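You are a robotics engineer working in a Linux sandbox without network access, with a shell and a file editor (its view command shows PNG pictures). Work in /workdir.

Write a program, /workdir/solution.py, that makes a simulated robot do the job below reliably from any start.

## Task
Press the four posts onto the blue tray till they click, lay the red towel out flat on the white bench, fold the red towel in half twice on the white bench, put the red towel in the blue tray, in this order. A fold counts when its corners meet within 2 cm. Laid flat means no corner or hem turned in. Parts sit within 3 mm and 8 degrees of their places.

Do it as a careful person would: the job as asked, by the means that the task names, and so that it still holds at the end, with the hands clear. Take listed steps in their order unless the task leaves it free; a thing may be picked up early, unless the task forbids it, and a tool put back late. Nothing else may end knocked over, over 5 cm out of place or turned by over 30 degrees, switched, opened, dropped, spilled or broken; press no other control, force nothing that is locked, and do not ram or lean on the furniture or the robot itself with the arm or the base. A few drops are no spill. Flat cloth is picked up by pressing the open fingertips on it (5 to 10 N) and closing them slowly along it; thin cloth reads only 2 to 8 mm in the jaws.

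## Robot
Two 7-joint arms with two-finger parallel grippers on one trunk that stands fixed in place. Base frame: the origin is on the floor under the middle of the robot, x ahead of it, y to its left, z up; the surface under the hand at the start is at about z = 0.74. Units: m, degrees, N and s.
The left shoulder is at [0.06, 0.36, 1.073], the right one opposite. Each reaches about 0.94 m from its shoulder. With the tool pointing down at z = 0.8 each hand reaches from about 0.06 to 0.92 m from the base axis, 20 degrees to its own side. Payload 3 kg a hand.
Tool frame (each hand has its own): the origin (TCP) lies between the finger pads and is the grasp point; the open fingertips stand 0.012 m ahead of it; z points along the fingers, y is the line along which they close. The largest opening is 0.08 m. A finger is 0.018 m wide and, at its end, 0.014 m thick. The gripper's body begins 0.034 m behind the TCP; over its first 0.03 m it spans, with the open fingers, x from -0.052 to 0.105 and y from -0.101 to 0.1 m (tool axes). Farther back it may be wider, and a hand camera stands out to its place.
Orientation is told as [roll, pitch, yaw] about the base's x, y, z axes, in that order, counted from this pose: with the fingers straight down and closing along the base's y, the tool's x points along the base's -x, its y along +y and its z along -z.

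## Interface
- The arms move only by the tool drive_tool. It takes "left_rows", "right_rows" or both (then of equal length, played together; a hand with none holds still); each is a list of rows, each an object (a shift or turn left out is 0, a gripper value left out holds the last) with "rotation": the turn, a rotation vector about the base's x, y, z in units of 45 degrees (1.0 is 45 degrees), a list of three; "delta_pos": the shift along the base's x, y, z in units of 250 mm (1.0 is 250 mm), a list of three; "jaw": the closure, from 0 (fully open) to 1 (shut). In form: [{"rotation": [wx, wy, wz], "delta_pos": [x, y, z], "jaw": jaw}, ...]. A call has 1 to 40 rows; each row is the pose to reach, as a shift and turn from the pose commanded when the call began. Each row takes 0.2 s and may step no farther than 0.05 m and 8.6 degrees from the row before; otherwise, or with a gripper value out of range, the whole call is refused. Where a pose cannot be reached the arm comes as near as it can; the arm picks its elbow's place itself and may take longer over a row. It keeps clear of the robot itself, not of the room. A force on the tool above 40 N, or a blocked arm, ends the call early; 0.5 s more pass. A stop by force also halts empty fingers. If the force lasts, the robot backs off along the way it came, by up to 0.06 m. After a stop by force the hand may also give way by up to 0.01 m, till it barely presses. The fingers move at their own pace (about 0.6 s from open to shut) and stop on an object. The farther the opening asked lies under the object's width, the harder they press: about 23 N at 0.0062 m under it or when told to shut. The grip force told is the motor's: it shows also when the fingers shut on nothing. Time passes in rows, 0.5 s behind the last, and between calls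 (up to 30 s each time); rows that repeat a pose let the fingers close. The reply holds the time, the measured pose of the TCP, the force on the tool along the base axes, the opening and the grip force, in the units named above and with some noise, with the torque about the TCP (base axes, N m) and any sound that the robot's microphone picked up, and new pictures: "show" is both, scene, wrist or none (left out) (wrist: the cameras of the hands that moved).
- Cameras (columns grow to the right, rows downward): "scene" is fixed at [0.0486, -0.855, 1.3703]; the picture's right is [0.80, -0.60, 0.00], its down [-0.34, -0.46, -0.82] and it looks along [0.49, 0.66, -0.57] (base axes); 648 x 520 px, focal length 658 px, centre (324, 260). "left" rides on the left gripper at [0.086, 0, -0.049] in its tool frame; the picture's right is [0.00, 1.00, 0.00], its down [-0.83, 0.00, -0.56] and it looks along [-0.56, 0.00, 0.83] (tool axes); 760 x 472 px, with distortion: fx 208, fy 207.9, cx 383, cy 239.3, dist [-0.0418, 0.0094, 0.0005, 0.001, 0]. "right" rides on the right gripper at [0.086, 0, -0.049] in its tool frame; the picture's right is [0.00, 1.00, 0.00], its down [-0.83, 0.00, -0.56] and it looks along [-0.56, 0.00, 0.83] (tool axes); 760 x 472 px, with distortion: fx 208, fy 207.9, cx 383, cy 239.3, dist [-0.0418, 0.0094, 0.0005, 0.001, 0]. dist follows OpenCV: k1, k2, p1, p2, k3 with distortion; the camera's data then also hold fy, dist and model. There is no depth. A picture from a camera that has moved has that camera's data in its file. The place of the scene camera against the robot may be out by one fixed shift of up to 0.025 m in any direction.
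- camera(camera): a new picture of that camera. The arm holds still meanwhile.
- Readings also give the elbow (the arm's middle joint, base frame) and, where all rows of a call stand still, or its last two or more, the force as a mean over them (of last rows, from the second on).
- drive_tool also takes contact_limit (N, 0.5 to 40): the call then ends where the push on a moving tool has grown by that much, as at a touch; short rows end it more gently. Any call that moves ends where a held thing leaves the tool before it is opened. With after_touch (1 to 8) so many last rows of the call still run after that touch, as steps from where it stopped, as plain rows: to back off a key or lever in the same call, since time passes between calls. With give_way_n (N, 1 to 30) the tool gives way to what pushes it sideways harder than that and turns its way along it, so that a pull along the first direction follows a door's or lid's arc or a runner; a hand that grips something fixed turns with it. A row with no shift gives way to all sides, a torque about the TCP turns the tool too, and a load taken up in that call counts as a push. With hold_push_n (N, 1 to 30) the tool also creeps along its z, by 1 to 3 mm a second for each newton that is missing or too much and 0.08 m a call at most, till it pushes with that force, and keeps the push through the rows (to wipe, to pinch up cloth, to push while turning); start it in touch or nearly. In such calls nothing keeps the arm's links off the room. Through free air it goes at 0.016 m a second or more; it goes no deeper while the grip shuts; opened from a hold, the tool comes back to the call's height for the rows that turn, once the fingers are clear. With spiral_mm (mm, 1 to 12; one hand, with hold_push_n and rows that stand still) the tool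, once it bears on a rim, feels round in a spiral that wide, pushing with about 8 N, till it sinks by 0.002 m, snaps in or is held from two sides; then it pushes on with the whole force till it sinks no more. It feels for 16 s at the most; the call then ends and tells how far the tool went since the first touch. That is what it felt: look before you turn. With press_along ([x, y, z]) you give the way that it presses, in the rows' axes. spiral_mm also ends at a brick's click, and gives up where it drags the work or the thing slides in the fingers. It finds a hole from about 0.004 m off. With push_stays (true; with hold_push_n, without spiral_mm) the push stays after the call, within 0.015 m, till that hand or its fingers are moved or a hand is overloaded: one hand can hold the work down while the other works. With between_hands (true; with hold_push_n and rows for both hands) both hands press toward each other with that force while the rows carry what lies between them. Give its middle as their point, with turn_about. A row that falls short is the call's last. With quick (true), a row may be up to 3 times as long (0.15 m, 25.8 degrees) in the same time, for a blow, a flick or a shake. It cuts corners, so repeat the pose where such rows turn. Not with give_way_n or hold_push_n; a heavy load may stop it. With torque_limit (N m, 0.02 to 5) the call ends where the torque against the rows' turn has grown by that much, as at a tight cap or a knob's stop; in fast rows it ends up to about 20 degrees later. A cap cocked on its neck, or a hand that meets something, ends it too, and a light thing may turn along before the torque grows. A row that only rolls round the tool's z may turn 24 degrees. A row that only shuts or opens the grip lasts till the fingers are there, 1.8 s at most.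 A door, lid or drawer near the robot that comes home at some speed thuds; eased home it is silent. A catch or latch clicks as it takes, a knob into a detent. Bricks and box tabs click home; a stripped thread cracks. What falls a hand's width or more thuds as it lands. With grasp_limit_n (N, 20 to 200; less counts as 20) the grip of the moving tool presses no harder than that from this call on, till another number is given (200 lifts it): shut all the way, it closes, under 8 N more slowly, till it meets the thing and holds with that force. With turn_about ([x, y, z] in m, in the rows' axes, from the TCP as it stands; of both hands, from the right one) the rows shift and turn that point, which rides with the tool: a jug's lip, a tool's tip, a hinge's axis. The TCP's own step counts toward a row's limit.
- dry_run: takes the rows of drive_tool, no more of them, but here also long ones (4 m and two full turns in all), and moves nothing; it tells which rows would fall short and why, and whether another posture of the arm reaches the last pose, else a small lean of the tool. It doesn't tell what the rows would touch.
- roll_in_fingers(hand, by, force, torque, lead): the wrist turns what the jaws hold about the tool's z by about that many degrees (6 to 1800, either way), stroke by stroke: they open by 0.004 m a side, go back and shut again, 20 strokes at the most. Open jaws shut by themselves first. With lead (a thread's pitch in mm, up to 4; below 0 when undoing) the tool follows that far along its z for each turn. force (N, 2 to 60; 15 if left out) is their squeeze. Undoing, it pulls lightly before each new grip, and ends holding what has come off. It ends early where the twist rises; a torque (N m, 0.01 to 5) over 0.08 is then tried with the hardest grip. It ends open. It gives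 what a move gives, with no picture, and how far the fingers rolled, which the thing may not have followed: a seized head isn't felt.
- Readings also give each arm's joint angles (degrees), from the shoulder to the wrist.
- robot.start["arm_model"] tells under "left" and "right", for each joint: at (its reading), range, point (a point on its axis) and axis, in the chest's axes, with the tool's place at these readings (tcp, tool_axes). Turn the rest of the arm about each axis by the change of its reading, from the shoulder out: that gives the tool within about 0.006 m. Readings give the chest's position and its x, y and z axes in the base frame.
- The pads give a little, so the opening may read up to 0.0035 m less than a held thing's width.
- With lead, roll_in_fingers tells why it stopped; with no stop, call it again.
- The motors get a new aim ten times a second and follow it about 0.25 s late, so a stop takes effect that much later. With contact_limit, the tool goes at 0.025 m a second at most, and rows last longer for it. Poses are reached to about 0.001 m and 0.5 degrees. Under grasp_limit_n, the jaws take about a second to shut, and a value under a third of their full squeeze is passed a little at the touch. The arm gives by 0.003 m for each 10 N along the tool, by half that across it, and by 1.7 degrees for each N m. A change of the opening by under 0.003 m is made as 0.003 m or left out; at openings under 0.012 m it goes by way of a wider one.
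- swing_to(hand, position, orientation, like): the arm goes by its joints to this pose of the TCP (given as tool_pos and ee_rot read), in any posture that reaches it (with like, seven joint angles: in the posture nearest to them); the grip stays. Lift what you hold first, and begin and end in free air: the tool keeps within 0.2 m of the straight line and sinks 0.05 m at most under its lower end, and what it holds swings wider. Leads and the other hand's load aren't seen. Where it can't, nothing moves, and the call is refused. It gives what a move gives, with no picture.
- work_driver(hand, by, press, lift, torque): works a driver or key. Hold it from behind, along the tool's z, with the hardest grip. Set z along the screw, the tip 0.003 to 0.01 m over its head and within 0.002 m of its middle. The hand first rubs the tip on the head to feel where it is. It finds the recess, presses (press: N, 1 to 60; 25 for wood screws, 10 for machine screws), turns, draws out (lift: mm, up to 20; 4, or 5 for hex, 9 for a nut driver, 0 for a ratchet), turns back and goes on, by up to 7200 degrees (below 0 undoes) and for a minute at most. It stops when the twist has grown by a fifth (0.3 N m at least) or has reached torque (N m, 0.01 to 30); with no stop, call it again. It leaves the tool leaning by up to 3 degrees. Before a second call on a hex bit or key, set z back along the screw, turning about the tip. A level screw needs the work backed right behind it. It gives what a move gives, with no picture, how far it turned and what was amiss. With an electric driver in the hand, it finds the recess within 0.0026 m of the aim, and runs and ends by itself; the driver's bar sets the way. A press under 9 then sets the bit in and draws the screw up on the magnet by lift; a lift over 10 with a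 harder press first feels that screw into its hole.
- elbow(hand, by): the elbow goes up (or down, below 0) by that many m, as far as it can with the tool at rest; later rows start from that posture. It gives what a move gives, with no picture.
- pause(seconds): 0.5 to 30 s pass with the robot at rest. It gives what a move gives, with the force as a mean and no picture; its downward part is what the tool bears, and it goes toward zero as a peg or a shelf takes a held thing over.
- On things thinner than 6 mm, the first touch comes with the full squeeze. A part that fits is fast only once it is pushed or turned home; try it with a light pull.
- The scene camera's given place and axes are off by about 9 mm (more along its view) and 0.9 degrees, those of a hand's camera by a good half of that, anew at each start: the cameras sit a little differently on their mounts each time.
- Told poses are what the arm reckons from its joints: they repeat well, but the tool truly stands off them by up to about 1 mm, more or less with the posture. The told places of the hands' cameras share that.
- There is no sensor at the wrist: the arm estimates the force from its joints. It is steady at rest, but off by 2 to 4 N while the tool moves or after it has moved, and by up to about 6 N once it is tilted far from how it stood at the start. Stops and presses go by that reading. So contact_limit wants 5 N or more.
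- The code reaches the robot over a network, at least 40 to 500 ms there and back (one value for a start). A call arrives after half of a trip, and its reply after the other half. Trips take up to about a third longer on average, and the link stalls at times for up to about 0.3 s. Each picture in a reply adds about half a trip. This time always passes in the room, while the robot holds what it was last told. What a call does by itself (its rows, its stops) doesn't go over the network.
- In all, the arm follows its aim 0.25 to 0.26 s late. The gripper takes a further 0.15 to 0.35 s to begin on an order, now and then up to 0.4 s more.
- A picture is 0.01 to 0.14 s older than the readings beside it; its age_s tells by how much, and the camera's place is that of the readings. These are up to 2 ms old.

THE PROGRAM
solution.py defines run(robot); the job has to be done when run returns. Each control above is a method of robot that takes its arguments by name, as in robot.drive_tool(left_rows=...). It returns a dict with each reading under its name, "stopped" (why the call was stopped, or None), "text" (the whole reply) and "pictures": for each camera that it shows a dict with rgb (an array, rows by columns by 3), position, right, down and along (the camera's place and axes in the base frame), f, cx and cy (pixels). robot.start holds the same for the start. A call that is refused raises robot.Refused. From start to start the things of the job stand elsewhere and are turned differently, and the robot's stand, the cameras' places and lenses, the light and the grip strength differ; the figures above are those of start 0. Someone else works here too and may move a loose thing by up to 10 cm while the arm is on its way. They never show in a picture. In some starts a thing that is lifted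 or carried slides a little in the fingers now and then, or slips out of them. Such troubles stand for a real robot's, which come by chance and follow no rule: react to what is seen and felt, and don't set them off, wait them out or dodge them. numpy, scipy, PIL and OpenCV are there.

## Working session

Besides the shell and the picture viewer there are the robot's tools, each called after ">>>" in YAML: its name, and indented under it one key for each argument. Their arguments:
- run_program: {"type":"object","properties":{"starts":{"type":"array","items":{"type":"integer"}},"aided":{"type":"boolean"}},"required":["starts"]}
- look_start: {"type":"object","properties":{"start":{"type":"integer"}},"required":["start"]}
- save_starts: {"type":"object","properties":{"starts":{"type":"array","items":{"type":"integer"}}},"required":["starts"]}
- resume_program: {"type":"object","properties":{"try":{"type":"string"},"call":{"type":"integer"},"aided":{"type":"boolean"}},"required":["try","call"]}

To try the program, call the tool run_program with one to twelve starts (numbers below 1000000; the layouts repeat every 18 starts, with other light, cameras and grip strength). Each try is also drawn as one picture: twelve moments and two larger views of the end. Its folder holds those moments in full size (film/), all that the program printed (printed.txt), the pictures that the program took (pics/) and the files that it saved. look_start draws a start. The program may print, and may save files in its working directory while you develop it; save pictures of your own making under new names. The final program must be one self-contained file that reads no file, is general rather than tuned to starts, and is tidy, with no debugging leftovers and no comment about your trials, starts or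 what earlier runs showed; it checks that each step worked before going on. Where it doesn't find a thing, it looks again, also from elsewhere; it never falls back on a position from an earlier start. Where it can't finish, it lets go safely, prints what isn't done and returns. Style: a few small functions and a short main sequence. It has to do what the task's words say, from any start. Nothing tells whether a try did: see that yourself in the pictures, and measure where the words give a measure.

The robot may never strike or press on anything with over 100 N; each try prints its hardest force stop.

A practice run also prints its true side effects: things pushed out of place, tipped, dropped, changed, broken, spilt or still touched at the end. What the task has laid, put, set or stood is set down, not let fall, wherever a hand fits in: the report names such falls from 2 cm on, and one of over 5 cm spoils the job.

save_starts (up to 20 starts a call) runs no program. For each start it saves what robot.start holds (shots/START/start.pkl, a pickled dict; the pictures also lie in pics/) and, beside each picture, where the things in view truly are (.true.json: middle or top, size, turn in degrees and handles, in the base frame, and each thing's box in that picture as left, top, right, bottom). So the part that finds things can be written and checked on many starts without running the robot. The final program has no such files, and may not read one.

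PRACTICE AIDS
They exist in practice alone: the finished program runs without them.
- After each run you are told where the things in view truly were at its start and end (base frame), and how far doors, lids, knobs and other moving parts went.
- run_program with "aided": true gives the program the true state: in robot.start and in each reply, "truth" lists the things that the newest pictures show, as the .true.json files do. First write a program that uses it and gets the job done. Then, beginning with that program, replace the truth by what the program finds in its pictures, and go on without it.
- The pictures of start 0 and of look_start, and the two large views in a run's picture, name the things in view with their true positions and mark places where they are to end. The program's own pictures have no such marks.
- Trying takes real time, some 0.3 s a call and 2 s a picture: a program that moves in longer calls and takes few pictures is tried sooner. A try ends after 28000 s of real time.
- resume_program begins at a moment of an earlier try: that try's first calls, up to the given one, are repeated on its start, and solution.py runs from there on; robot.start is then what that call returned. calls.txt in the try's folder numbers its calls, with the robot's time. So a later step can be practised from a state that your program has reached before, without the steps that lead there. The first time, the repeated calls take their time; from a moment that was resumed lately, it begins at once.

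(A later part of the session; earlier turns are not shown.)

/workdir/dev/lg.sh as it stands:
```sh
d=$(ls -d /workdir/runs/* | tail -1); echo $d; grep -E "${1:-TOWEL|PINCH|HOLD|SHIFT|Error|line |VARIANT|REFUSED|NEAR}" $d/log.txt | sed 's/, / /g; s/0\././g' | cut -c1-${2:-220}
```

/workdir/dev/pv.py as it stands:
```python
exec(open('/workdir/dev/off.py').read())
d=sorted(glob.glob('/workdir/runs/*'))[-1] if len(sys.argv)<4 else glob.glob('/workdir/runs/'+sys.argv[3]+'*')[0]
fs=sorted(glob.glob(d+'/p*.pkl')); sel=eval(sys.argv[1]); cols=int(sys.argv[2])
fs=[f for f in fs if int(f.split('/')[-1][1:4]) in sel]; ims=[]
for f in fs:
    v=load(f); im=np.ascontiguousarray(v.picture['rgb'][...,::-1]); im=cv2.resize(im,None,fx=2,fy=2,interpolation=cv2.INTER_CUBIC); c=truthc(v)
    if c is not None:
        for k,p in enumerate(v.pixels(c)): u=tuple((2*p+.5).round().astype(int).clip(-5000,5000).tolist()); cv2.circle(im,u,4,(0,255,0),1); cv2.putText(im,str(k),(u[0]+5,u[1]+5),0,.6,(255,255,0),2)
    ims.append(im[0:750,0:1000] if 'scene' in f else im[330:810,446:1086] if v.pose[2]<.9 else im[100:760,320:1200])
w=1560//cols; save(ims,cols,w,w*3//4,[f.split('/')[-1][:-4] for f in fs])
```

```bash
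cd /workdir; cat runs/057_start1/printed.txt; bash dev/lg.sh 'TOWEL|PINCH|STAG|Error|line |VARIANT|REFUSED|FAULT|RECT|BELOW|SLID|INSIDE|SPAN' 200 | head -220
```

```text
/workdir/runs/057_start1
   1 VARIANT rest {}
   2 TOWEL  [[.762 .512 .747] [.416 .498 .745] [.423 -.009 .749] [.772 .007 .741]] .97 .752 {}
   5 TOWEL seen [[.762 .512 .747] [.416 .498 .745] [.423 -.009 .749] [.772 .007 .741]] .97 .752 {}
   5 RECT [.3508 .4956 .3404 .5087] .9937 [.0 .0035 .0 .009]
   5 FAULTS 0 0
   5 STAGE flat 327.1
   5 RECT [.3508 .4956 .3404 .5087] .9937 [.0 .0035 .0 .009]
  44 PINCH ['right' 'left'] [.0025 .0025]
  44 TOWEL taken [[.766 .508 .747] [.416 .498 .745] [.422 .047 .759] [.761 .054 .749]] .92 .775 {}
  66 TOWEL up [[.783 .327 .747] [.436 .332 .745] [.424 .001 .982] [.762 .0 .973]] .67 .998 {}
  90 BELOW right [.4373 .3331] [.0303 -.0122] .0021
  93 BELOW left [.7808 .323] [.0208 -.0111] .0026
  93 TOWEL near [[.783 .327 .747] [.436 .332 .745] [.425 .201 .822] [.758 .2 .813]] .51 .838 {}
 109 TOWEL down [[.784 .334 .749] [.434 .334 .745] [.436 .292 .754] [.77 .281 .748]] .5 .774 {'03': 55 '12': 42}
 144 TOWEL seen [[.783 .358 .746] [.433 .355 .742] [.439 .355 .75] [.759 .313 .767]] .5 .767 {'03': 51 '12': 6}
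 144 RECT [.2522 .3576 .2421 .3535] .9925 [.003 .001 .0071 .0]
 144 STAGE fold1 True 368.5
 144 RECT [.2522 .3576 .2421 .3535] .9925 [.003 .001 .0071 .0]
 164 PINCH ['right' 'left'] [.0554 .0554]
 179 PINCH ['right' 'left'] [.0554 .0554]
 196 PINCH ['right' 'left'] [.0554 .0554]
 213 PINCH ['right' 'left'] [.0554 .0554]
 226 TOWEL seen [[.783 .358 .746] [.433 .355 .742] [.439 .355 .75] [.759 .313 .767]] .5 .767 {'03': 51 '12': 6}
 226 RECT [.2543 .3581 .2426 .3532] .9926 [.0035 .0016 .0075 .0]
 247 PINCH ['right' 'left'] [.0554 .0554]
 260 PINCH ['right' 'left'] [.0554 .0554]
 276 PINCH ['right' 'left'] [.0554 .0554]
 294 PINCH ['right' 'left'] [.0554 .0554]
 310 TOWEL seen [[.783 .358 .746] [.433 .355 .742] [.439 .355 .75] [.759 .313 .767]] .5 .767 {'03': 51 '12': 6}
 310 RECT [.2544 .3575 .2419 .3534] .9923 [.0037 .0012 .007 .0]
 329 PINCH ['right' 'left'] [.0554 .0554]
 344 PINCH ['right' 'left'] [.0554 .0554]
 358 PINCH ['right' 'left'] [.0554 .0554]
 373 PINCH ['right' 'left'] [.0554 .0554]
 386 TOWEL seen [[.783 .358 .746] [.433 .355 .742] [.439 .355 .75] [.759 .313 .767]] .5 .767 {'03': 51 '12': 6}
 386 RECT [.2535 .3575 .2423 .3536] .9928 [.0029 .001 .0072 .0]
 405 PINCH ['right' 'left'] [.0554 .0554]
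 418 PINCH ['right' 'left'] [.0554 .0554]
 431 PINCH ['right' 'left'] [.0554 .0554]
 444 PINCH ['right' 'left'] [.0554 .0554]
 455 TOWEL seen [[.783 .358 .746] [.433 .355 .742] [.439 .355 .75] [.759 .313 .767]] .5 .767 {'03': 51 '12': 6}
 455 RECT [.2534 .3576 .2426 .3531] .9927 [.0032 .0011 .0074 .0]
 470 PINCH ['right' 'left'] [.0554 .0554]
 481 PINCH ['right' 'left'] [.0554 .0554]
 493 PINCH ['right' 'left'] [.0554 .0554]
 504 PINCH ['right' 'left'] [.0554 .0554]
 514 TOWEL seen [[.783 .358 .746] [.433 .355 .742] [.439 .355 .75] [.759 .313 .767]] .5 .767 {'03': 51 '12': 6}
 514 RECT [.2528 .3575 .2423 .3534] .9919 [.0031 .0011 .0072 .0]
 528 PINCH ['right' 'left'] [.0554 .0554]
 540 PINCH ['right' 'left'] [.0554 .0554]
 553 PINCH ['right' 'left'] [.0554 .0554]
 567 PINCH ['right' 'left'] [.0554 .0554]
 580 TOWEL seen [[.783 .358 .746] [.433 .355 .742] [.439 .355 .75] [.759 .313 .767]] .5 .767 {'03': 51 '12': 6}
 580 STAGE fold2 False 673.5
 583 TOWEL seen [[.783 .358 .746] [.433 .355 .742] [.439 .355 .75] [.759 .313 .767]] .5 .767 {'03': 51 '12': 6}
 583 RECT [.2525 .3574 .2422 .3532] .4955 [.0024 .0022 .0074 .0]
 636 PINCH ['left'] [.0029]
 733 TOWEL seen [[.566 .43 .745] [.511 .194 .741] [.429 .144 .741] [.545 .425 .754]] .31 .778 {'03': 22 '12': 96}
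 777 PINCH ['left'] [.0025]
 844 TOWEL seen [[.407 .144 .752] [.592 .069 .741] [.539 .269 .744] [.647 .569 .748]] .45 .772 {}
 912 PINCH ['right' 'left'] [.0043 .0036]
 940 SPAN .5795
 979 TOWEL seen [[.437 .19 .748] [.693 .021 .741] [.503 .335 .744] [.755 .549 .748]] .58 .766 {}
1023 PINCH ['right' 'left'] [.0029 .0112]
1052 SPAN .4814
1088 TOWEL seen [[.385 -.006 .754] [.684 .045 .741] [.366 .165 .742] [.383 .483 .749]] .6 .772 {}
1129 PINCH ['left'] [.0004]
1227 PINCH ['left'] [.0022]
1376 TOWEL seen [[.547 .296 .742] [.489 .055 .741] [.518 .337 .741] [.489 .577 .755]] .46 .771 {'02': 50}
1460 PINCH ['right' 'left'] [.004 .0]
1536 PINCH ['left'] [.0029]
1575 SPAN .5794
1627 TOWEL seen [[.451 .176 .753] [.715 .027 .743] [.485 .363 .745] [.736 .561 .749]] .56 .771 {}
1683 PINCH ['right' 'left'] [.0029 .0022]
1713 SPAN .4839
1770 TOWEL seen [[.381 -.007 .749] [.685 .039 .741] [.717 .503 .745] [.394 .491 .753]] .95 .756 {}
1770 RECT [.3484 .4933 .3445 .5033] .9846 [.001 .0054 .0 .0387]
1770 FAULTS 0 1
1796 TOWEL seen [[.425 -.057 .749] [.728 -.005 .741] [.746 .46 .745] [.398 .446 .751]] .97 .754 {}
1796 RECT [.3492 .4955 .3497 .5039] .9891 [.0011 .0 .0 .036]
1796 FAULTS 1 1
1832 PINCH ['right' 'left'] [.0025 .0036]
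1853 TOWEL hung [[.302 .063 1.086] [.292 .08 .779] [.389 .551 .764] [.388 .549 1.089]] .11 1.094 {}
1897 TOWEL seen [[.726 -.013 .75] [.408 .043 .768] [.453 .532 .745] [.8 .479 .741]] .97 .768 {}
1897 RECT [.3538 .5078 .3531 .4905] .9927 [.0034 .0013 .0186 .0045]
1897 FAULTS 2 1
1937 TOWEL seen [[.664 -.071 .75] [.338 .0 .763] [.415 .488 .746] [.757 .431 .741]] .98 .763 {}
1937 RECT [.3491 .5066 .3473 .5013] 1.0002 [.0041 .0009 .0048 .0062]
1937 FAULTS 3 0
1937 STAGE flat 1107.4
1937 RECT [.3491 .5066 .3473 .5013] 1.0002 [.0041 .0009 .0048 .0062]
1955 SLID left 1 [.5364 .2081] [.555 .193] 11.071
1960 TOWEL seen [[.674 -.074 .751] [.359 .002 .768] [.414 .478 .746] [.756 .431 .741]] .97 .768 {}
1960 RECT [.3473 .4978 .3582 .5065] .9932 [.0029 .0013 .0199 .0046]
1981 SLID left 1 [.5396 .2042] [.555 .193] 9.7313
1986 TOWEL seen [[.687 -.076 .75] [.373 -.006 .768] [.408 .459 .746] [.754 .431 .741]] .94 .768 {}
1986 RECT [.3513 .4844 .3523 .5097] .9678 [.0051 .0037 .0181 .0042]
2022 PINCH ['right' 'left'] [.0025 .0032]
2022 TOWEL taken [[.699 -.029 .745] [.391 .021 .783] [.41 .46 .745] [.757 .425 .741]] .88 .783 {}
2038 TOWEL up [[.701 -.03 .971] [.394 .022 1.003] [.419 .358 .746] [.758 .304 .741]] .67 1.003 {}
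2064 BELOW right [.4232 .362] [.0409 -.0115] .0021
2068 BELOW left [.7588 .2998] [.0333 -.0131] .0062
2068 TOWEL near [[.729 .167 .805] [.428 .219 .844] [.419 .358 .746] [.758 .304 .741]] .53 .844 {}
2092 TOWEL down [[.758 .257 .744] [.452 .316 .779] [.417 .36 .746] [.76 .319 .741]] .5 .779 {'03': 62 '12': 56}
2136 TOWEL seen [[.762 .286 .748] [.455 .36 .761] [.418 .374 .746] [.761 .34 .741]] .5 .761 {'03': 54 '12': 40}
2136 RECT [.2496 .357 .2568 .3494] 1.0065 [.0031 .0029 .0007 .0096]
2136 STAGE fold1 True 1173.8
2136 RECT [.2496 .357 .2568 .3494] 1.0065 [.0031 .0029 .0007 .0096]
2181 PINCH ['right' 'left'] [.0036 .0029]
2181 TOWEL taken [[.746 .281 .743] [.457 .36 .761] [.42 .373 .746] [.708 .343 .755]] .45 .772 {'03': 73 '12': 39}
2198 TOWEL up [[.75 .279 .897] [.542 .366 .761] [.505 .38 .746] [.716 .343 .904]] .34 .921 {'03': 72 '12': 40}
2215 BELOW right [.4504 .1549] [.0137 -.0309] .0011
2218 BELOW left [.5007 .374] [-.0102 -.0068] .0024
2218 TOWEL near [[.622 .292 .806] [.542 .364 .762] [.506 .38 .746] [.592 .358 .818]] .23 .833 {'03': 72 '12': 39 '13': 50 '23': 89}
2236 TOWEL down [[.568 .296 .752] [.528 .348 .75] [.51 .383 .745] [.543 .371 .756]] .22 .771 {'01': 66 '03': 79 '12': 39 '13': 27 '23': 35}
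2268 TOWEL seen [[.541 .293 .757] [.52 .35 .749] [.494 .384 .746] [.519 .369 .755]] .22 .773 {'01': 61 '03': 79 '12': 43 '13': 19 '23': 29}
2268 RECT [.1467 .2628 .1511 .2574] .8618 [.0047 .003 .0138 .0108]
2268 STAGE fold2 False 121.5
2272 TOWEL seen [[.541 .293 .757] [.52 .35 .749] [.494 .384 .746] [.519 .369 .755]] .22 .773 {'01': 61 '03': 79 '12': 43 '13': 19 '23': 29}
2272 RECT [.1463 .2647 .1526 .2549] .215 [.0047 .0055 .0152 .0099]
2333 PINCH ['left'] [.0025]
2434 TOWEL seen [[.565 .202 .753] [.448 .126 .755] [.574 .406 .741] [.651 .56 .741]] .4 .782 {}
2434 RECT [.164 .5445 .1484 .3951] .4064 [.0009 .0216 .0137 .0027]
2479 PINCH ['right' 'left'] [.0025 .0036]
2516 SPAN .5642
2568 TOWEL seen [[.581 .118 .741] [.389 .016 .741] [.638 .412 .747] [.403 .528 .741]] .53 .765 {}
2650 PINCH ['right' 'left'] [.0029 .004]
2697 SPAN .4578
2781 TOWEL seen [[.715 .004 .748] [.447 .191 .745] [.775 .568 .745] [.879 .429 .743]] .77 .772 {}
2834 PINCH ['right' 'left'] [.0029 .0029]
2873 SPAN .58
2916 TOWEL seen [[.735 -.023 .745] [.474 .177 .744] [.714 .602 .749] [.463 .407 .765]] .59 .765 {}
2970 PINCH ['right' 'left'] [.0029 .0]
3027 PINCH ['left'] [.0029]
3060 SPAN .4862
3111 TOWEL seen [[.693 .008 .744] [.719 .319 .746] [.667 .611 .741] [.864 .463 .743]] .43 .767 {}
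3175 PINCH ['right' 'left'] [.0032 .0029]
3215 SPAN .5796
3292 TOWEL seen [[.375 -.061 .752] [.545 .195 .744] [.38 .538 .748] [.657 .344 .749]] .54 .767 {}
3330 PINCH ['right' 'left'] [.0284 .0223]
3389 PINCH ['right' 'left'] [.0022 .0025]
3414 SPAN .489
3455 TOWEL seen [[.759 .0 .76] [.45 .036 .743] [.466 .534 .742] [.805 .488 .744]] .94 .76 {}
3455 RECT [.3357 .5067 .3344 .4909] .9661 [.0005 .003 .0184 .0]
3455 FAULTS 0 4
3533 TOWEL seen [[.794 .031 .753] [.474 .08 .743] [.51 .577 .742] [.858 .533 .743]] .97 .755 {}
3533 RECT [.3493 .5059 .3436 .5045] 1.003 [.0 .0041 .0195 .0]
3533 FAULTS 1 1
3570 PINCH ['right' 'left'] [.0029 .0086]
3590 TOWEL hung [[.287 .048 .766] [.303 .072 1.083] [.387 .545 1.068] [.378 .548 .762]] .12 1.097 {}
3637 TOWEL seen [[.373 .03 .741] [.71 -.005 .75] [.799 .478 .749] [.454 .535 .745]] .98 .754 {}
3637 RECT [.3557 .5037 .3493 .4984] 1.0074 [.0033 .0018 .0018 .0188]
3637 FAULTS 2 1
3670 TOWEL seen [[.416 -.032 .741] [.749 -.061 .75] [.821 .433 .748] [.472 .475 .745]] .98 .751 {}
3670 RECT [.3583 .5006 .3478 .5058] 1.0103 [.0052 .0011 .0007 .0179]
3670 FAULTS 3 1
3708 PINCH ['right' 'left'] [.0029 .0029]
3729 TOWEL hung [[.3 .055 1.072] [.32 .064 .774] [.406 .55 .764] [.387 .55 1.085]] .11 1.089 {}
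3773 TOWEL seen [[.725 -.012 .752] [.396 .043 .741] [.454 .544 .741] [.789 .481 .745]] .96 .756 {}
3773 RECT [.346 .5103 .3333 .4888] .9798 [.0057 .0034 .0168 .0]
3773 FAULTS 4 2
3812 TOWEL seen [[.687 -.051 .752] [.344 .007 .735] [.424 .511 .741] [.761 .454 .744]] .99 .753 {}
3812 RECT [.3479 .5114 .3494 .5027] 1.0132 [.0088 .003 .015 .0]
3812 FAULTS 5 1
3846 PINCH ['right' 'left'] [.0029 .0029]
3866 TOWEL hung [[.318 .048 .763] [.301 .058 1.073] [.387 .55 1.073] [.371 .556 .771]] .08 1.089 {}
3920 TOWEL seen [[.393 .036 .741] [.721 -.008 .76] [.787 .478 .749] [.499 .539 .752]] .91 .76 {}
3920 RECT [.3249 .5068 .3126 .5037] .9185 [.0081 .0047 .0 .0034]
3920 FAULTS 6 4
4042 TOWEL seen [[.412 .056 .741] [.734 .005 .759] [.81 .494 .76] [.53 .556 .75]] .9 .76 {}
4042 RECT [.3174 .5082 .3118 .5058] .9142 [.0007 .0047 .0 .0051]
4042 FAULTS 7 4
4087 PINCH ['right' 'left'] [.0029 .0029]
4122 TOWEL hung [[.3 .053 1.073] [.32 .064 .771] [.402 .556 .766] [.387 .552 1.088]] .11 1.089 {}
4189 TOWEL seen [[.72 -.02 .75] [.386 .063 .741] [.495 .559 .741] [.829 .473 .743]] .98 .753 {}
4189 RECT [.345 .5111 .3438 .4957] 1.0017 [.003 .0018 .0128 .0]
4189 FAULTS 8 0
4189 STAGE flat 1833.0
4189 RECT [.345 .5111 .3438 .4957] 1.0017 [.003 .0018 .0128 .0]
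4230 PINCH ['right' 'left'] [.0029 .0029]
4230 TOWEL taken [[.725 .031 .755] [.4 .101 .761] [.494 .553 .741] [.832 .467 .743]] .9 .77 {}
4254 TOWEL up [[.7 -.062 .98] [.376 .005 .983] [.443 .331 .741] [.778 .249 .743]] .66 .992 {}
4278 BELOW right [.446 .3285] [.0296 -.0125] .0041
4281 BELOW left [.7763 .254] [.024 -.0044] .0111
4281 TOWEL near [[.74 .133 .819] [.417 .2 .823] [.443 .331 .741] [.778 .249 .743]] .5 .835 {}
4309 TOWEL down [[.765 .214 .753] [.443 .286 .756] [.444 .334 .741] [.784 .256 .742]] .49 .768 {'03': 46 '12': 48}
4355 TOWEL seen [[.766 .213 .764] [.458 .333 .763] [.454 .365 .741] [.789 .257 .742]] .5 .764 {'03': 50 '12': 32}
4355 RECT [.2472 .3575 .2509 .3541] 1.0059 [.0056 .0022 .0008 .0032]
4355 STAGE fold1 True 1874.8
4355 RECT [.2472 .3575 .2509 .3541] 1.0059 [.0056 .0022 .0008 .0032]
4403 PINCH ['right' 'left'] [.0054 .0029]
4403 TOWEL taken [[.714 .227 .789] [.463 .332 .762] [.462 .366 .741] [.738 .269 .749]] .45 .789 {'03': 48 '12': 34}
4432 TOWEL up [[.622 .146 .751] [.536 .305 .763] [.534 .338 .741] [.738 .26 .901]] .33 .918 {'12': 33}
4456 BELOW right [.448 .1008] [.0016 .0047] .0045
4460 BELOW left [.5315 .3307] [-.0086 -.003] .0051
4460 TOWEL near [[.606 .111 .75] [.537 .305 .763] [.534 .338 .741] [.618 .297 .815]] .26 .836 {'12': 33 '13': 81 '23': 93}
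4480 TOWEL down [[.592 .111 .752] [.535 .305 .76] [.538 .34 .741] [.57 .316 .753]] .25 .773 {'12': 35 '13': 37 '23': 40}
4503 TOWEL seen [[.591 .124 .746] [.499 .302 .757] [.496 .342 .742] [.5 .327 .763]] .25 .767 {'12': 40 '13': 25 '23': 16}
4503 RECT [.1682 .2492 .1778 .2452] 1.0012 [.0 .0035 .0017 .0031]
4503 STAGE fold2 True 1908.4
4506 STAGING [-.0865 .1216] -26.2327
4545 SLID left 1 [.5542 .2012] [.6408 .0796] -28.856
4548 TOWEL seen [[.636 -.004 .746] [.638 .195 .757] [.655 .233 .742] [.652 .216 .765]] .25 .767 {'12': 42 '13': 25 '23': 17}
4551 STAGING [.0016 -.0009] 1.802
4551 RECT [.1715 .2509 .1779 .2449] 1.0128 [.0 .0031 .0028 .0042]
4589 PINCH ['right'] [.0029]
4590 TOWEL taken [[.638 -.003 .749] [.637 .195 .758] [.654 .233 .742] [.651 .215 .765]] .24 .779 {'12': 42 '13': 24 '23': 18}
4605 TOWEL gate [[.656 -.098 .761] [.625 .095 .757] [.636 .135 .742] [.636 .117 .765]] .24 .801 {'12': 41 '13': 25 '23': 18}
4622 TOWEL half in [[.622 -.205 .76] [.624 -.013 .757] [.642 .026 .742] [.639 .003 .768]] .24 .792 {'12': 43 '13': 22 '23': 23}
4637 TOWEL in [[.632 -.303 .758] [.608 -.115 .771] [.618 -.067 .76] [.619 -.097 .783]] .24 .791 {'12': 49 '13': 21 '23': 30}
4651 TOWEL seen [[.634 -.305 .751] [.608 -.115 .771] [.618 -.067 .76] [.619 -.097 .783]] .25 .783 {'12': 49 '13': 21 '23': 30}
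4651 INSIDE .0407 -62.5471
4686 SLID right 1 [.6275 -.2226] [.6336 -.2277] -68.8018
4691 TOWEL seen [[.583 -.292 .752] [.687 -.124 .763] [.718 -.099 .763] [.708 -.116 .771]] .25 .772 {'12': 40 '13': 22 '23': 20}
4691 INSIDE .0099 -21.9407
4723 SLID right 1 [.627 -.2256] [.6336 -.2277] -24.1347
4728 TOWEL seen [[.567 -.275 .749] [.72 -.148 .762] [.761 -.133 .748] [.743 -.148 .771]] .25 .772 {'12': 44 '13': 23 '23': 23}
4728 INSIDE -.0263 -3.3741
4730 TOWEL end [[.567 -.275 .749] [.72 -.148 .762] [.761 -.133 .748] [.743 -.148 .771]] .25 .772 {'12': 44 '13': 23 '23': 23}
```

View /workdir/runs/057_start1/film.png

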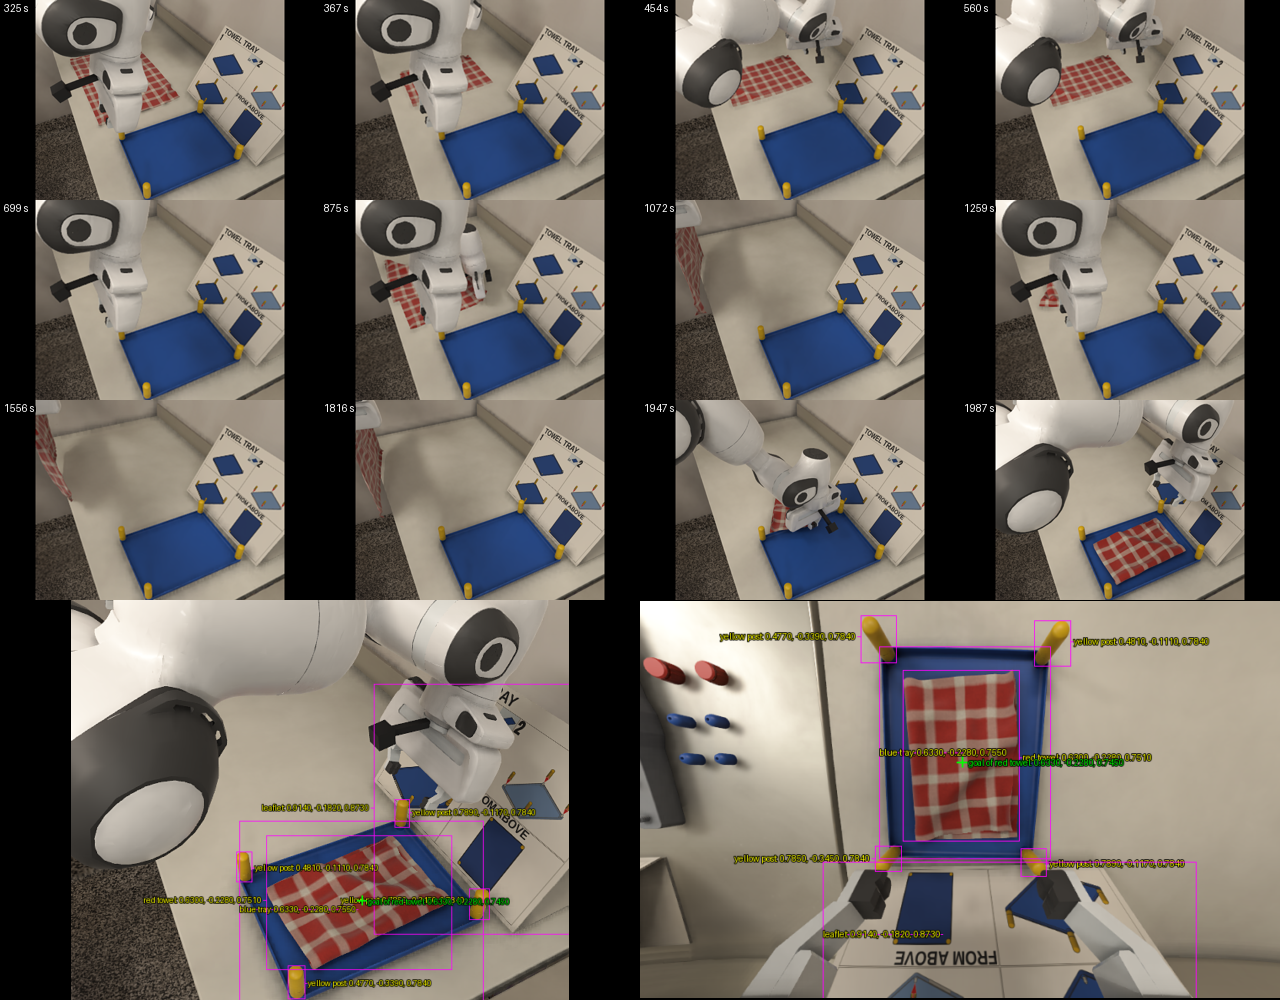

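```bash
cd /workdir && awk '$1>=5 && $1<=180' runs/057_start1/log.txt | sed 's/, / /g' | cut -c1-260
```

```text
   5 kept 1 left
   5 TOWEL seen [[0.762 0.512 0.747] [0.416 0.498 0.745] [0.423 -0.009 0.749] [0.772 0.007 0.741]] 0.97 0.752 {}
   5 RECT [0.3508 0.4956 0.3404 0.5087] 0.9937 [0.0 0.0035 0.0 0.009]
   5 FAULTS 0 0
   5 STAGE flat 327.1
   5 RECT [0.3508 0.4956 0.3404 0.5087] 0.9937 [0.0 0.0035 0.0 0.009]
   5 plan right 60 0 0 0 inf q [67.0 83.0 32.0 38.0 -61.0 75.0 -202.0]
   5 HOLD ['right' 'left'] [0.5881 0.4536 0.0 -87.9409] [0.5996 0.1338 0.004 -87.9409] None
   5 plan right 60 0 0 0 inf q [67.0 83.0 32.0 38.0 -61.0 75.0 -202.0]
   5 HOLD ['right' 'left'] [0.5881 0.4536 0.0 -87.9409] [0.5978 0.1838 0.004 -87.9409] None
   5 plan right 60 0 0 0 inf q [67.0 83.0 32.0 38.0 -61.0 75.0 -202.0]
   5 HOLD ['right' 'left'] [0.5881 0.4536 0.0 -87.9409] [0.596 0.2338 0.004 -87.9409] None
   5 plan right 60 47 0 0 inf q [-23.0 61.0 76.0 120.0 -69.0 64.0 -202.0]
   5 HOLD ['right' 'left'] [0.5962 0.0516 0.0 89.8891] [0.5968 0.3716 0.004 89.8891] None
   5 plan right 60 47 30 30 0.0 q [42.0 20.0 5.0 125.0 -3.0 35.0 50.0]
   5 plan left 60 47 45 45 0.0 q [31.0 39.0 -6.0 100.0 -12.0 25.0 -143.0]
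   5 HOLD ['right' 'left'] [0.5962 0.0516 0.0 89.8891] [0.5967 0.3216 0.004 89.8891] [0.0 1.0333]
  10   t 332.1 left [0.7393 0.0517 0.866 179.7 7.8] F [0.7 0.1 1.0] w 0.036 0.1 q [-6.0 55.0 42.0 81.0 -46.0 54.0 -132.0]
  13   t 334.3 right [0.4383 0.0518 0.8656 -0.2 0.0] F [-0.1 -0.4 0.5] w 0.0364 0.1 q [42.0 20.0 5.0 126.0 -3.0 35.0 50.0]
  14 kept 2 right
  14 AIM right 0 [-0.0033 -0.0037] 0.0035
  16 kept 3 left
  16 AIM left 0 [0.0014 0.0029] 0.0053
  18   t 336.1 left [0.7392 0.0519 0.8659 -180.2 7.7] F [1.4 -0.6 0.9] w 0.0562 0.0 q [-6.0 55.0 42.0 81.0 -46.0 54.0 -132.0]
  18   t 336.1 right [0.4386 0.0516 0.8659 -0.2 -0.1] F [0.0 -0.3 0.6] w 0.0562 0.1 q [42.0 20.0 5.0 126.0 -3.0 34.0 50.0]
  21   t 338.1 left [0.7553 0.0255 0.7622 -180.2 7.8] F [0.5 -1.0 0.7] w 0.0562 0.0 q [3.0 69.0 36.0 67.0 -49.0 51.0 -132.0]
  21   t 338.1 right [0.4356 0.0202 0.7616 -0.2 0.0] F [-0.8 -0.7 0.6] w 0.0562 0.0 q [42.0 32.0 3.0 128.0 -5.0 20.0 49.0]
  37   t 342.1 left [0.7582 0.0541 0.7545 -180.2 7.8] F [0.5 -0.7 6.3] w 0.0054 7.1 q [0.0 68.0 36.0 70.0 -49.0 48.0 -133.0]
  37   t 342.1 right [0.4356 0.0484 0.754 -0.3 -0.1] F [0.1 -0.8 6.0] w 0.0065 3.8 q [44.0 35.0 3.0 124.0 -4.0 21.0 51.0]
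  44   t 343.6 left [0.7565 0.0548 0.7619 -180.1 7.6] F [0.7 -1.7 -0.2] w 0.0025 37.0 q [-1.0 67.0 36.0 72.0 -49.0 49.0 -133.0]
  44   t 343.6 right [0.4354 0.048 0.7624 -0.3 0.2] F [-0.7 -0.3 0.1] w 0.0025 37.3 q [44.0 33.0 3.0 124.0 -4.0 23.0 51.0]
  44 PINCH ['right' 'left'] [0.0025 0.0025]
  44 TOWEL taken [[0.766 0.508 0.747] [0.416 0.498 0.745] [0.422 0.047 0.759] [0.761 0.054 0.749]] 0.92 0.775 {}
  64   t 347.0 left [0.7562 0.0006 0.9856 -180.1 12.9] F [-1.1 -0.4 -1.1] w 0.0025 37.0 q [2.0 50.0 42.0 70.0 -42.0 62.0 -133.0]
  64   t 347.0 right [0.436 0.0015 0.9866 0.1 -0.1] F [0.1 -0.5 0.2] w 0.0025 37.2 q [39.0 2.0 5.0 130.0 -0.0 48.0 44.0]
  66 kept 4 scene
  66 TOWEL up [[0.783 0.327 0.747] [0.436 0.332 0.745] [0.424 0.001 0.982] [0.762 0.0 0.973]] 0.67 0.998 {}
  88   t 350.9 left [0.7562 0.201 0.8268 -180.3 -3.9] F [0.7 -0.4 -0.5] w 0.0025 36.9 q [-16.0 58.0 40.0 79.0 -38.0 61.0 -149.0]
  88   t 350.9 right [0.4376 0.2018 0.8254 -0.0 -0.2] F [0.4 -0.2 -0.1] w 0.0025 36.9 q [50.0 41.0 7.0 97.0 -7.0 42.0 60.0]
  90 kept 5 right
  90 BELOW right [0.4373 0.3331] [0.0303 -0.0122] 0.0021
  92 kept 6 left
  93 BELOW left [0.7808 0.323] [0.0208 -0.0111] 0.0026
  93 TOWEL near [[0.783 0.327 0.747] [0.436 0.332 0.745] [0.425 0.201 0.822] [0.758 0.2 0.813]] 0.51 0.838 {}
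 105   t 354.1 left [0.7675 0.2821 0.7614 -179.8 -2.8] F [1.3 -0.6 0.9] w 0.0025 37.2 q [-21.0 63.0 37.0 78.0 -41.0 55.0 -154.0]
 105   t 354.1 right [0.4481 0.2923 0.7603 -0.4 -10.8] F [-0.8 -0.8 1.2] w 0.0025 37.2 q [61.0 60.0 0.0 72.0 -14.0 43.0 71.0]
 107 kept 7 right
 109 kept 8 left
 109 TOWEL down [[0.784 0.334 0.749] [0.434 0.334 0.745] [0.436 0.292 0.754] [0.77 0.281 0.748]] 0.5 0.774 {'03': 55 '12': 42}
 119   t 356.8 left [0.7681 0.3427 0.7599 -179.9 -2.8] F [0.2 -0.9 -0.4] w 0.0295 0.4 q [-26.0 63.0 37.0 80.0 -41.0 54.0 -158.0]
 119   t 356.8 right [0.4483 0.3525 0.7602 -0.4 -10.7] F [-1.1 -0.8 -0.4] w 0.0295 0.2 q [63.0 78.0 1.0 38.0 -12.0 59.0 69.0]
 125   t 358.6 left [0.7731 0.3431 0.8689 -179.9 -3.0] F [0.2 1.8 -0.9] w 0.0295 0.1 q [-28.0 53.0 41.0 81.0 -36.0 63.0 -160.0]
 125   t 358.6 right [0.427 0.3523 0.87 -0.4 -10.8] F [-0.3 -0.9 1.0] w 0.0295 0.1 q [64.0 60.0 1.0 56.0 -12.0 60.0 71.0]
 126 kept 9 right
 128 kept 10 left
 128 plan right 15 14 14 13 0.4295 q [1.0 -21.0 10.0 141.0 6.0 74.0 7.0]
 133   t 362.2 right [0.4199 -0.2778 1.05 -0.3 15.1] F [0.1 0.2 0.8] w 0.0295 0.0 q [2.0 -21.0 9.0 142.0 6.0 74.0 8.0]
 133 plan left 60 52 52 49 0.846 q [24.0 38.0 -15.0 74.0 14.0 94.0 9.0]
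 139   t 367.0 left [0.6758 0.1819 0.9875 -0.1 24.8] F [0.2 -1.0 0.8] w 0.0295 0.0 q [23.0 38.0 -13.0 74.0 12.0 94.0 9.0]
 141 kept 11 left
 141 plan left 60 52 52 52 0.0415 q [16.0 38.0 -8.0 66.0 9.0 101.0 8.0]
 143   t 368.5 left [0.6925 0.2288 1.0365 -0.2 24.8] F [0.0 -1.3 -2.0] w 0.0295 0.1 q [15.0 38.0 -8.0 66.0 8.0 101.0 8.0]
 144 kept 12 left
 144 TOWEL seen [[0.783 0.358 0.746] [0.433 0.355 0.742] [0.439 0.355 0.75] [0.759 0.313 0.767]] 0.5 0.767 {'03': 51 '12': 6}
 144 RECT [0.2522 0.3576 0.2421 0.3535] 0.9925 [0.003 0.001 0.0071 0.0]
 144 STAGE fold1 True 368.5
 144 RECT [0.2522 0.3576 0.2421 0.3535] 0.9925 [0.003 0.001 0.0071 0.0]
 144 plan right 60 60 25 25 0.823 q [39.0 27.0 8.0 117.0 11.0 29.0 -56.0]
 144 plan left 60 52 52 52 0.6062 q [-10.0 2.0 12.0 153.0 -1.0 25.0 -85.0]
 144 HOLD ['right' 'left'] [0.4805 0.2328 0.0 1.9596] [0.7254 0.2412 0.008 1.9596] [0.823 0.6062]
 144 plan right 60 58 22 22 1.1134 q [22.0 58.0 12.0 64.0 13.0 50.0 -71.0]
 145 plan left 60 52 52 52 0.2654 q [11.0 37.0 -11.0 98.0 9.0 47.0 -93.0]
 145 HOLD ['right' 'left'] [0.7361 0.2302 0.0 180.9405] [0.4911 0.2262 0.008 180.9405] [1.1134 0.2654]
 150   t 372.5 left [0.7347 0.3449 0.8655 -89.0 -0.1] F [0.2 -0.8 -0.6] w 0.0295 0.0 q [10.0 37.0 -10.0 98.0 8.0 46.0 -93.0]
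 154   t 375.5 right [0.7391 0.0725 0.8665 90.9 -21.6] F [-1.0 -0.4 0.0] w 0.0295 0.0 q [23.0 58.0 11.0 64.0 13.0 50.0 -71.0]
 155 kept 13 right
 155 AIM right 0 [0.0022 -0.0045] 0.001
 157 kept 14 left
 157 AIM left 0 [-0.0042 0.0012] 0.0027
 159   t 377.3 left [0.7343 0.3441 0.8656 -88.9 -0.1] F [-0.2 -0.4 -2.0] w 0.0554 0.1 q [10.0 37.0 -10.0 98.0 8.0 46.0 -93.0]
 159   t 377.3 right [0.739 0.0723 0.8662 90.9 -21.6] F [-1.1 -0.6 -0.5] w 0.0554 0.1 q [23.0 58.0 11.0 64.0 13.0 50.0 -71.0]
 161   t 378.9 left [0.7534 0.346 0.8019 -88.9 0.0] F [-1.2 0.1 1.3] w 0.0554 0.0 q [8.0 46.0 -8.0 91.0 9.0 43.0 -93.0]
 161   t 378.9 right [0.7605 0.102 0.8057 90.9 -21.6] F [0.0 0.1 0.2] w 0.0554 0.1 q [27.0 83.0 10.0 26.0 10.0 62.0 -67.0]
 163   t 379.9 left [0.7535 0.3459 0.7985 -88.9 -0.1] F [-1.2 0.0 1.9] w 0.0554 0.1 q [8.0 47.0 -8.0 91.0 9.0 43.0 -93.0]
 163   t 379.9 right [0.7594 0.1022 0.8032 90.9 -21.6] F [-0.2 -1.2 -0.1] w 0.0554 0.1 q [27.0 84.0 10.0 25.0 10.0 62.0 -68.0]
 164   t 380.9 left [0.7534 0.3459 0.8102 -88.9 -0.1] F [1.2 0.1 0.1] w 0.0554 0.1 q [8.0 45.0 -8.0 92.0 9.0 44.0 -93.0]
 164   t 380.9 right [0.7608 0.1025 0.8146 90.8 -21.6] F [-0.9 -0.5 0.5] w 0.0554 0.0 q [26.0 80.0 12.0 31.0 8.0 60.0 -67.0]
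 164 PINCH ['right' 'left'] [0.0554 0.0554]
 165   t 382.1 left [0.7533 0.3459 0.8104 -88.9 -0.1] F [1.0 0.0 0.3] w 0.0335 0.1 q [8.0 45.0 -8.0 92.0 9.0 44.0 -93.0]
 165   t 382.1 right [0.7607 0.1026 0.8148 90.8 -21.6] F [-1.4 -0.7 0.8] w 0.0335 0.0 q [26.0 80.0 12.0 31.0 8.0 60.0 -67.0]
 168   t 383.9 left [0.7531 0.3459 0.9195 -88.9 0.0] F [-1.2 -0.5 -0.2] w 0.0335 0.0 q [9.0 35.0 -9.0 92.0 6.0 54.0 -92.0]
 168   t 383.9 right [0.7607 0.0599 0.9241 90.9 -21.6] F [-0.7 -0.5 -1.2] w 0.0335 0.1 q [20.0 57.0 13.0 57.0 10.0 58.0 -69.0]
 169 kept 15 right
 169 AIM right 20 [0.0015 0.001] 0.0045
 171 kept 16 left
 171 AIM left 20 [0.0003 0.0007] 0.0008
 172   t 385.7 left [0.7534 0.3461 0.92 -88.9 -0.1] F [-1.0 -0.7 0.5] w 0.0554 0.0 q [9.0 35.0 -9.0 92.0 6.0 54.0 -92.0]
 172   t 385.7 right [0.7609 0.0595 0.9241 90.9 -21.6] F [-0.4 -0.6 -0.5] w 0.0554 0.0 q [20.0 57.0 13.0 56.0 10.0 58.0 -69.0]
 175   t 387.4 left [0.7603 0.3421 0.8367 -76.9 0.1] F [0.8 0.0 -0.3] w 0.0554 0.0 q [10.0 44.0 -10.0 90.0 9.0 47.0 -80.0]
 175   t 387.4 right [0.7633 0.0814 0.8547 100.8 -21.5] F [-1.4 -0.7 -0.3] w 0.0554 0.1 q [24.0 81.0 14.0 23.0 7.0 71.0 -76.0]
 178   t 388.6 left [0.76 0.3421 0.8272 -76.9 0.1] F [0.6 0.4 -0.6] w 0.0554 0.0 q [9.0 45.0 -9.0 90.0 9.0 46.0 -80.0]
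 178   t 388.6 right [0.7616 0.0843 0.8462 100.8 -21.5] F [0.2 -0.3 0.5] w 0.0554 0.1 q [24.0 80.0 15.0 26.0 7.0 69.0 -77.0]
 179   t 389.6 left [0.76 0.3424 0.8396 -76.9 0.2] F [0.3 1.5 -0.1] w 0.0554 0.1 q [10.0 43.0 -10.0 90.0 9.0 47.0 -80.0]
 179   t 389.6 right [0.7621 0.0844 0.8584 100.8 -21.5] F [-1.5 -1.4 -0.2] w 0.0554 0.0 q [23.0 78.0 19.0 28.0 2.0 69.0 -76.0]
 179 PINCH ['right' 'left'] [0.0554 0.0554]
```

```bash
cd /workdir && python3 dev/pv.py 'range(5,17)' 4; for r in 036 037 038 039 040 041 042 043 044 045 047 048 049 050 054 055 056; do d=$(ls -d runs/${r}_* | head -1); echo $d $(grep VARIANT $d/log.txt | head -1); grep TOWEL $d/log.txt | tail -1 | sed 's/, / /g' | cut -c1-220; done
```

```text
runs/036_start1
  37 TOWEL seen [[0.762 0.512 0.747] [0.416 0.498 0.745] [0.423 -0.009 0.749] [0.772 0.007 0.741]] 0.97 0.752 {}
runs/037_start1
 311 TOWEL seen [[0.472 0.251 0.743] [0.469 0.27 0.745] [0.496 0.282 0.741] [0.467 0.239 0.757]] 0.27 0.777 {'01': 19 '02': 39 '03': 19 '12': 30 '13': 33 '23': 54}
runs/038_start1 193 VARIANT [(.031,.072,.004,.04,0),(.024,.056,.004,.04,0)]
 532 TOWEL  [[0.407 0.038 0.741] [0.457 0.372 0.741] [0.447 0.374 0.751] [0.423 0.034 0.746]] 0.43 0.778 {'03': 17 '12': 14}
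runs/039_start1
 137 TOWEL seen [[0.53 0.413 0.744] [0.421 0.077 0.743] [0.427 0.055 0.742] [0.572 0.333 0.741]] 0.5 0.766 {'03': 90 '12': 23}
runs/040_start1 1 VARIANT one, {}
 198 TOWEL END [[0.754 -0.036 0.741] [0.401 -0.031 0.741] [0.403 -0.027 0.761] [0.746 -0.037 0.745]] 0.5 0.761 {'03': 9 '12': 20}
runs/041_start1 170 VARIANT two, {}
 430 TOWEL END [[0.461 0.121 0.746] [0.501 0.126 0.743] [0.484 0.139 0.752] [0.511 0.108 0.744]] 0.26 0.78 {'01': 40 '02': 30 '03': 52 '12': 23 '13': 21 '23': 42}
runs/042_start1 1 VARIANT line, {}
 133 TOWEL END [[0.657 0.087 0.741] [0.489 0.131 0.741] [0.557 -0.018 0.746] [0.634 -0.031 0.744]] 0.32 0.778 {'23': 78}
runs/043_start1 1 VARIANT lab, {}
   2 TOWEL start [[0.754 -0.036 0.741] [0.401 -0.031 0.741] [0.403 -0.027 0.761] [0.746 -0.037 0.745]] 0.5 0.761 {'03': 8 '12': 4}
runs/044_start1 1 VARIANT lab1, {}
 251 TOWEL  [[0.748 -0.041 0.745] [0.408 -0.03 0.741] [0.39 -0.01 0.753] [0.741 -0.041 0.746]] 0.48 0.775 {'03': 7 '12': 27}
runs/045_start1 0 VARIANT second, {}
 248 TOWEL seen [[0.463 0.047 0.746] [0.482 0.053 0.744] [0.468 0.048 0.772] [0.517 0.038 0.746]] 0.27 0.779 {'01': 20 '02': 5 '03': 55 '12': 15 '13': 38 '23': 50}
runs/047_start1 1 VARIANT lab, dict(tests=[('right',[0,3],-1,-91,.012,.05,.056,2,10,0), ('right',[1,2],179,-91,.012,.05,.056,2,10,0), ('left',(.405,.213),179,89,.012,.05,.056,2,10,0), ('right',[0,3],-1,-91,.012,.05,.056,3,10,4)])
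 353 TOWEL  [[0.737 -0.035 0.741] [0.448 -0.011 0.741] [0.4 -0.032 0.747] [0.736 -0.026 0.758]] 0.48 0.758 {'03': 9 '12': 52}
runs/048_start1 1 VARIANT over, dict(size=HALF, facing=0, low=.03)
 243 TOWEL seen [[0.436 -0.02 0.767] [0.392 -0.026 0.741] [0.389 -0.018 0.756] [0.431 -0.014 0.744]] 0.28 0.782 {'01': 44 '02': 47 '03': 8 '12': 9 '13': 41 '23': 42}
runs/049_start1 1 VARIANT over, dict(size=HALF, facing=0, path=[(0,.14),(.07,.125),(.125,.07),.185], then=carry)
 329 TOWEL end [[0.482 -0.201 0.76] [0.595 -0.116 0.746] [0.526 -0.143 0.746] [0.476 -0.182 0.75]] 0.23 0.785 {'02': 73 '03': 20 '12': 74 '23': 63}
runs/050_start1 163 VARIANT drag, dict()
 338 TOWEL end [[0.506 -0.15 0.764] [0.493 -0.118 0.746] [0.495 -0.118 0.754] [0.505 -0.136 0.756]] 0.27 0.769 {'01': 35 '02': 34 '03': 14 '12': 2 '13': 22 '23': 21}
runs/054_start1 888 VARIANT a1, {}
    t = see(cell); f = fold(cell t TOWEL); t = see(cell .35)
runs/055_start1 1 VARIANT b1, {}
 218 TOWEL seen [[0.531 0.132 0.748] [0.522 0.139 0.748] [0.487 0.083 0.747] [0.506 0.092 0.758]] 0.29 0.784 {'01': 11 '02': 66 '03': 47 '12': 66 '13': 50 '23': 21}
runs/056_start1 113 VARIANT b2, {}
 249 TOWEL seen [[0.483 0.137 0.754] [0.571 0.245 0.748] [0.477 0.113 0.746] [0.49 0.12 0.752]] 0.26 0.768 {'02': 25 '03': 18 '23': 15}
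```

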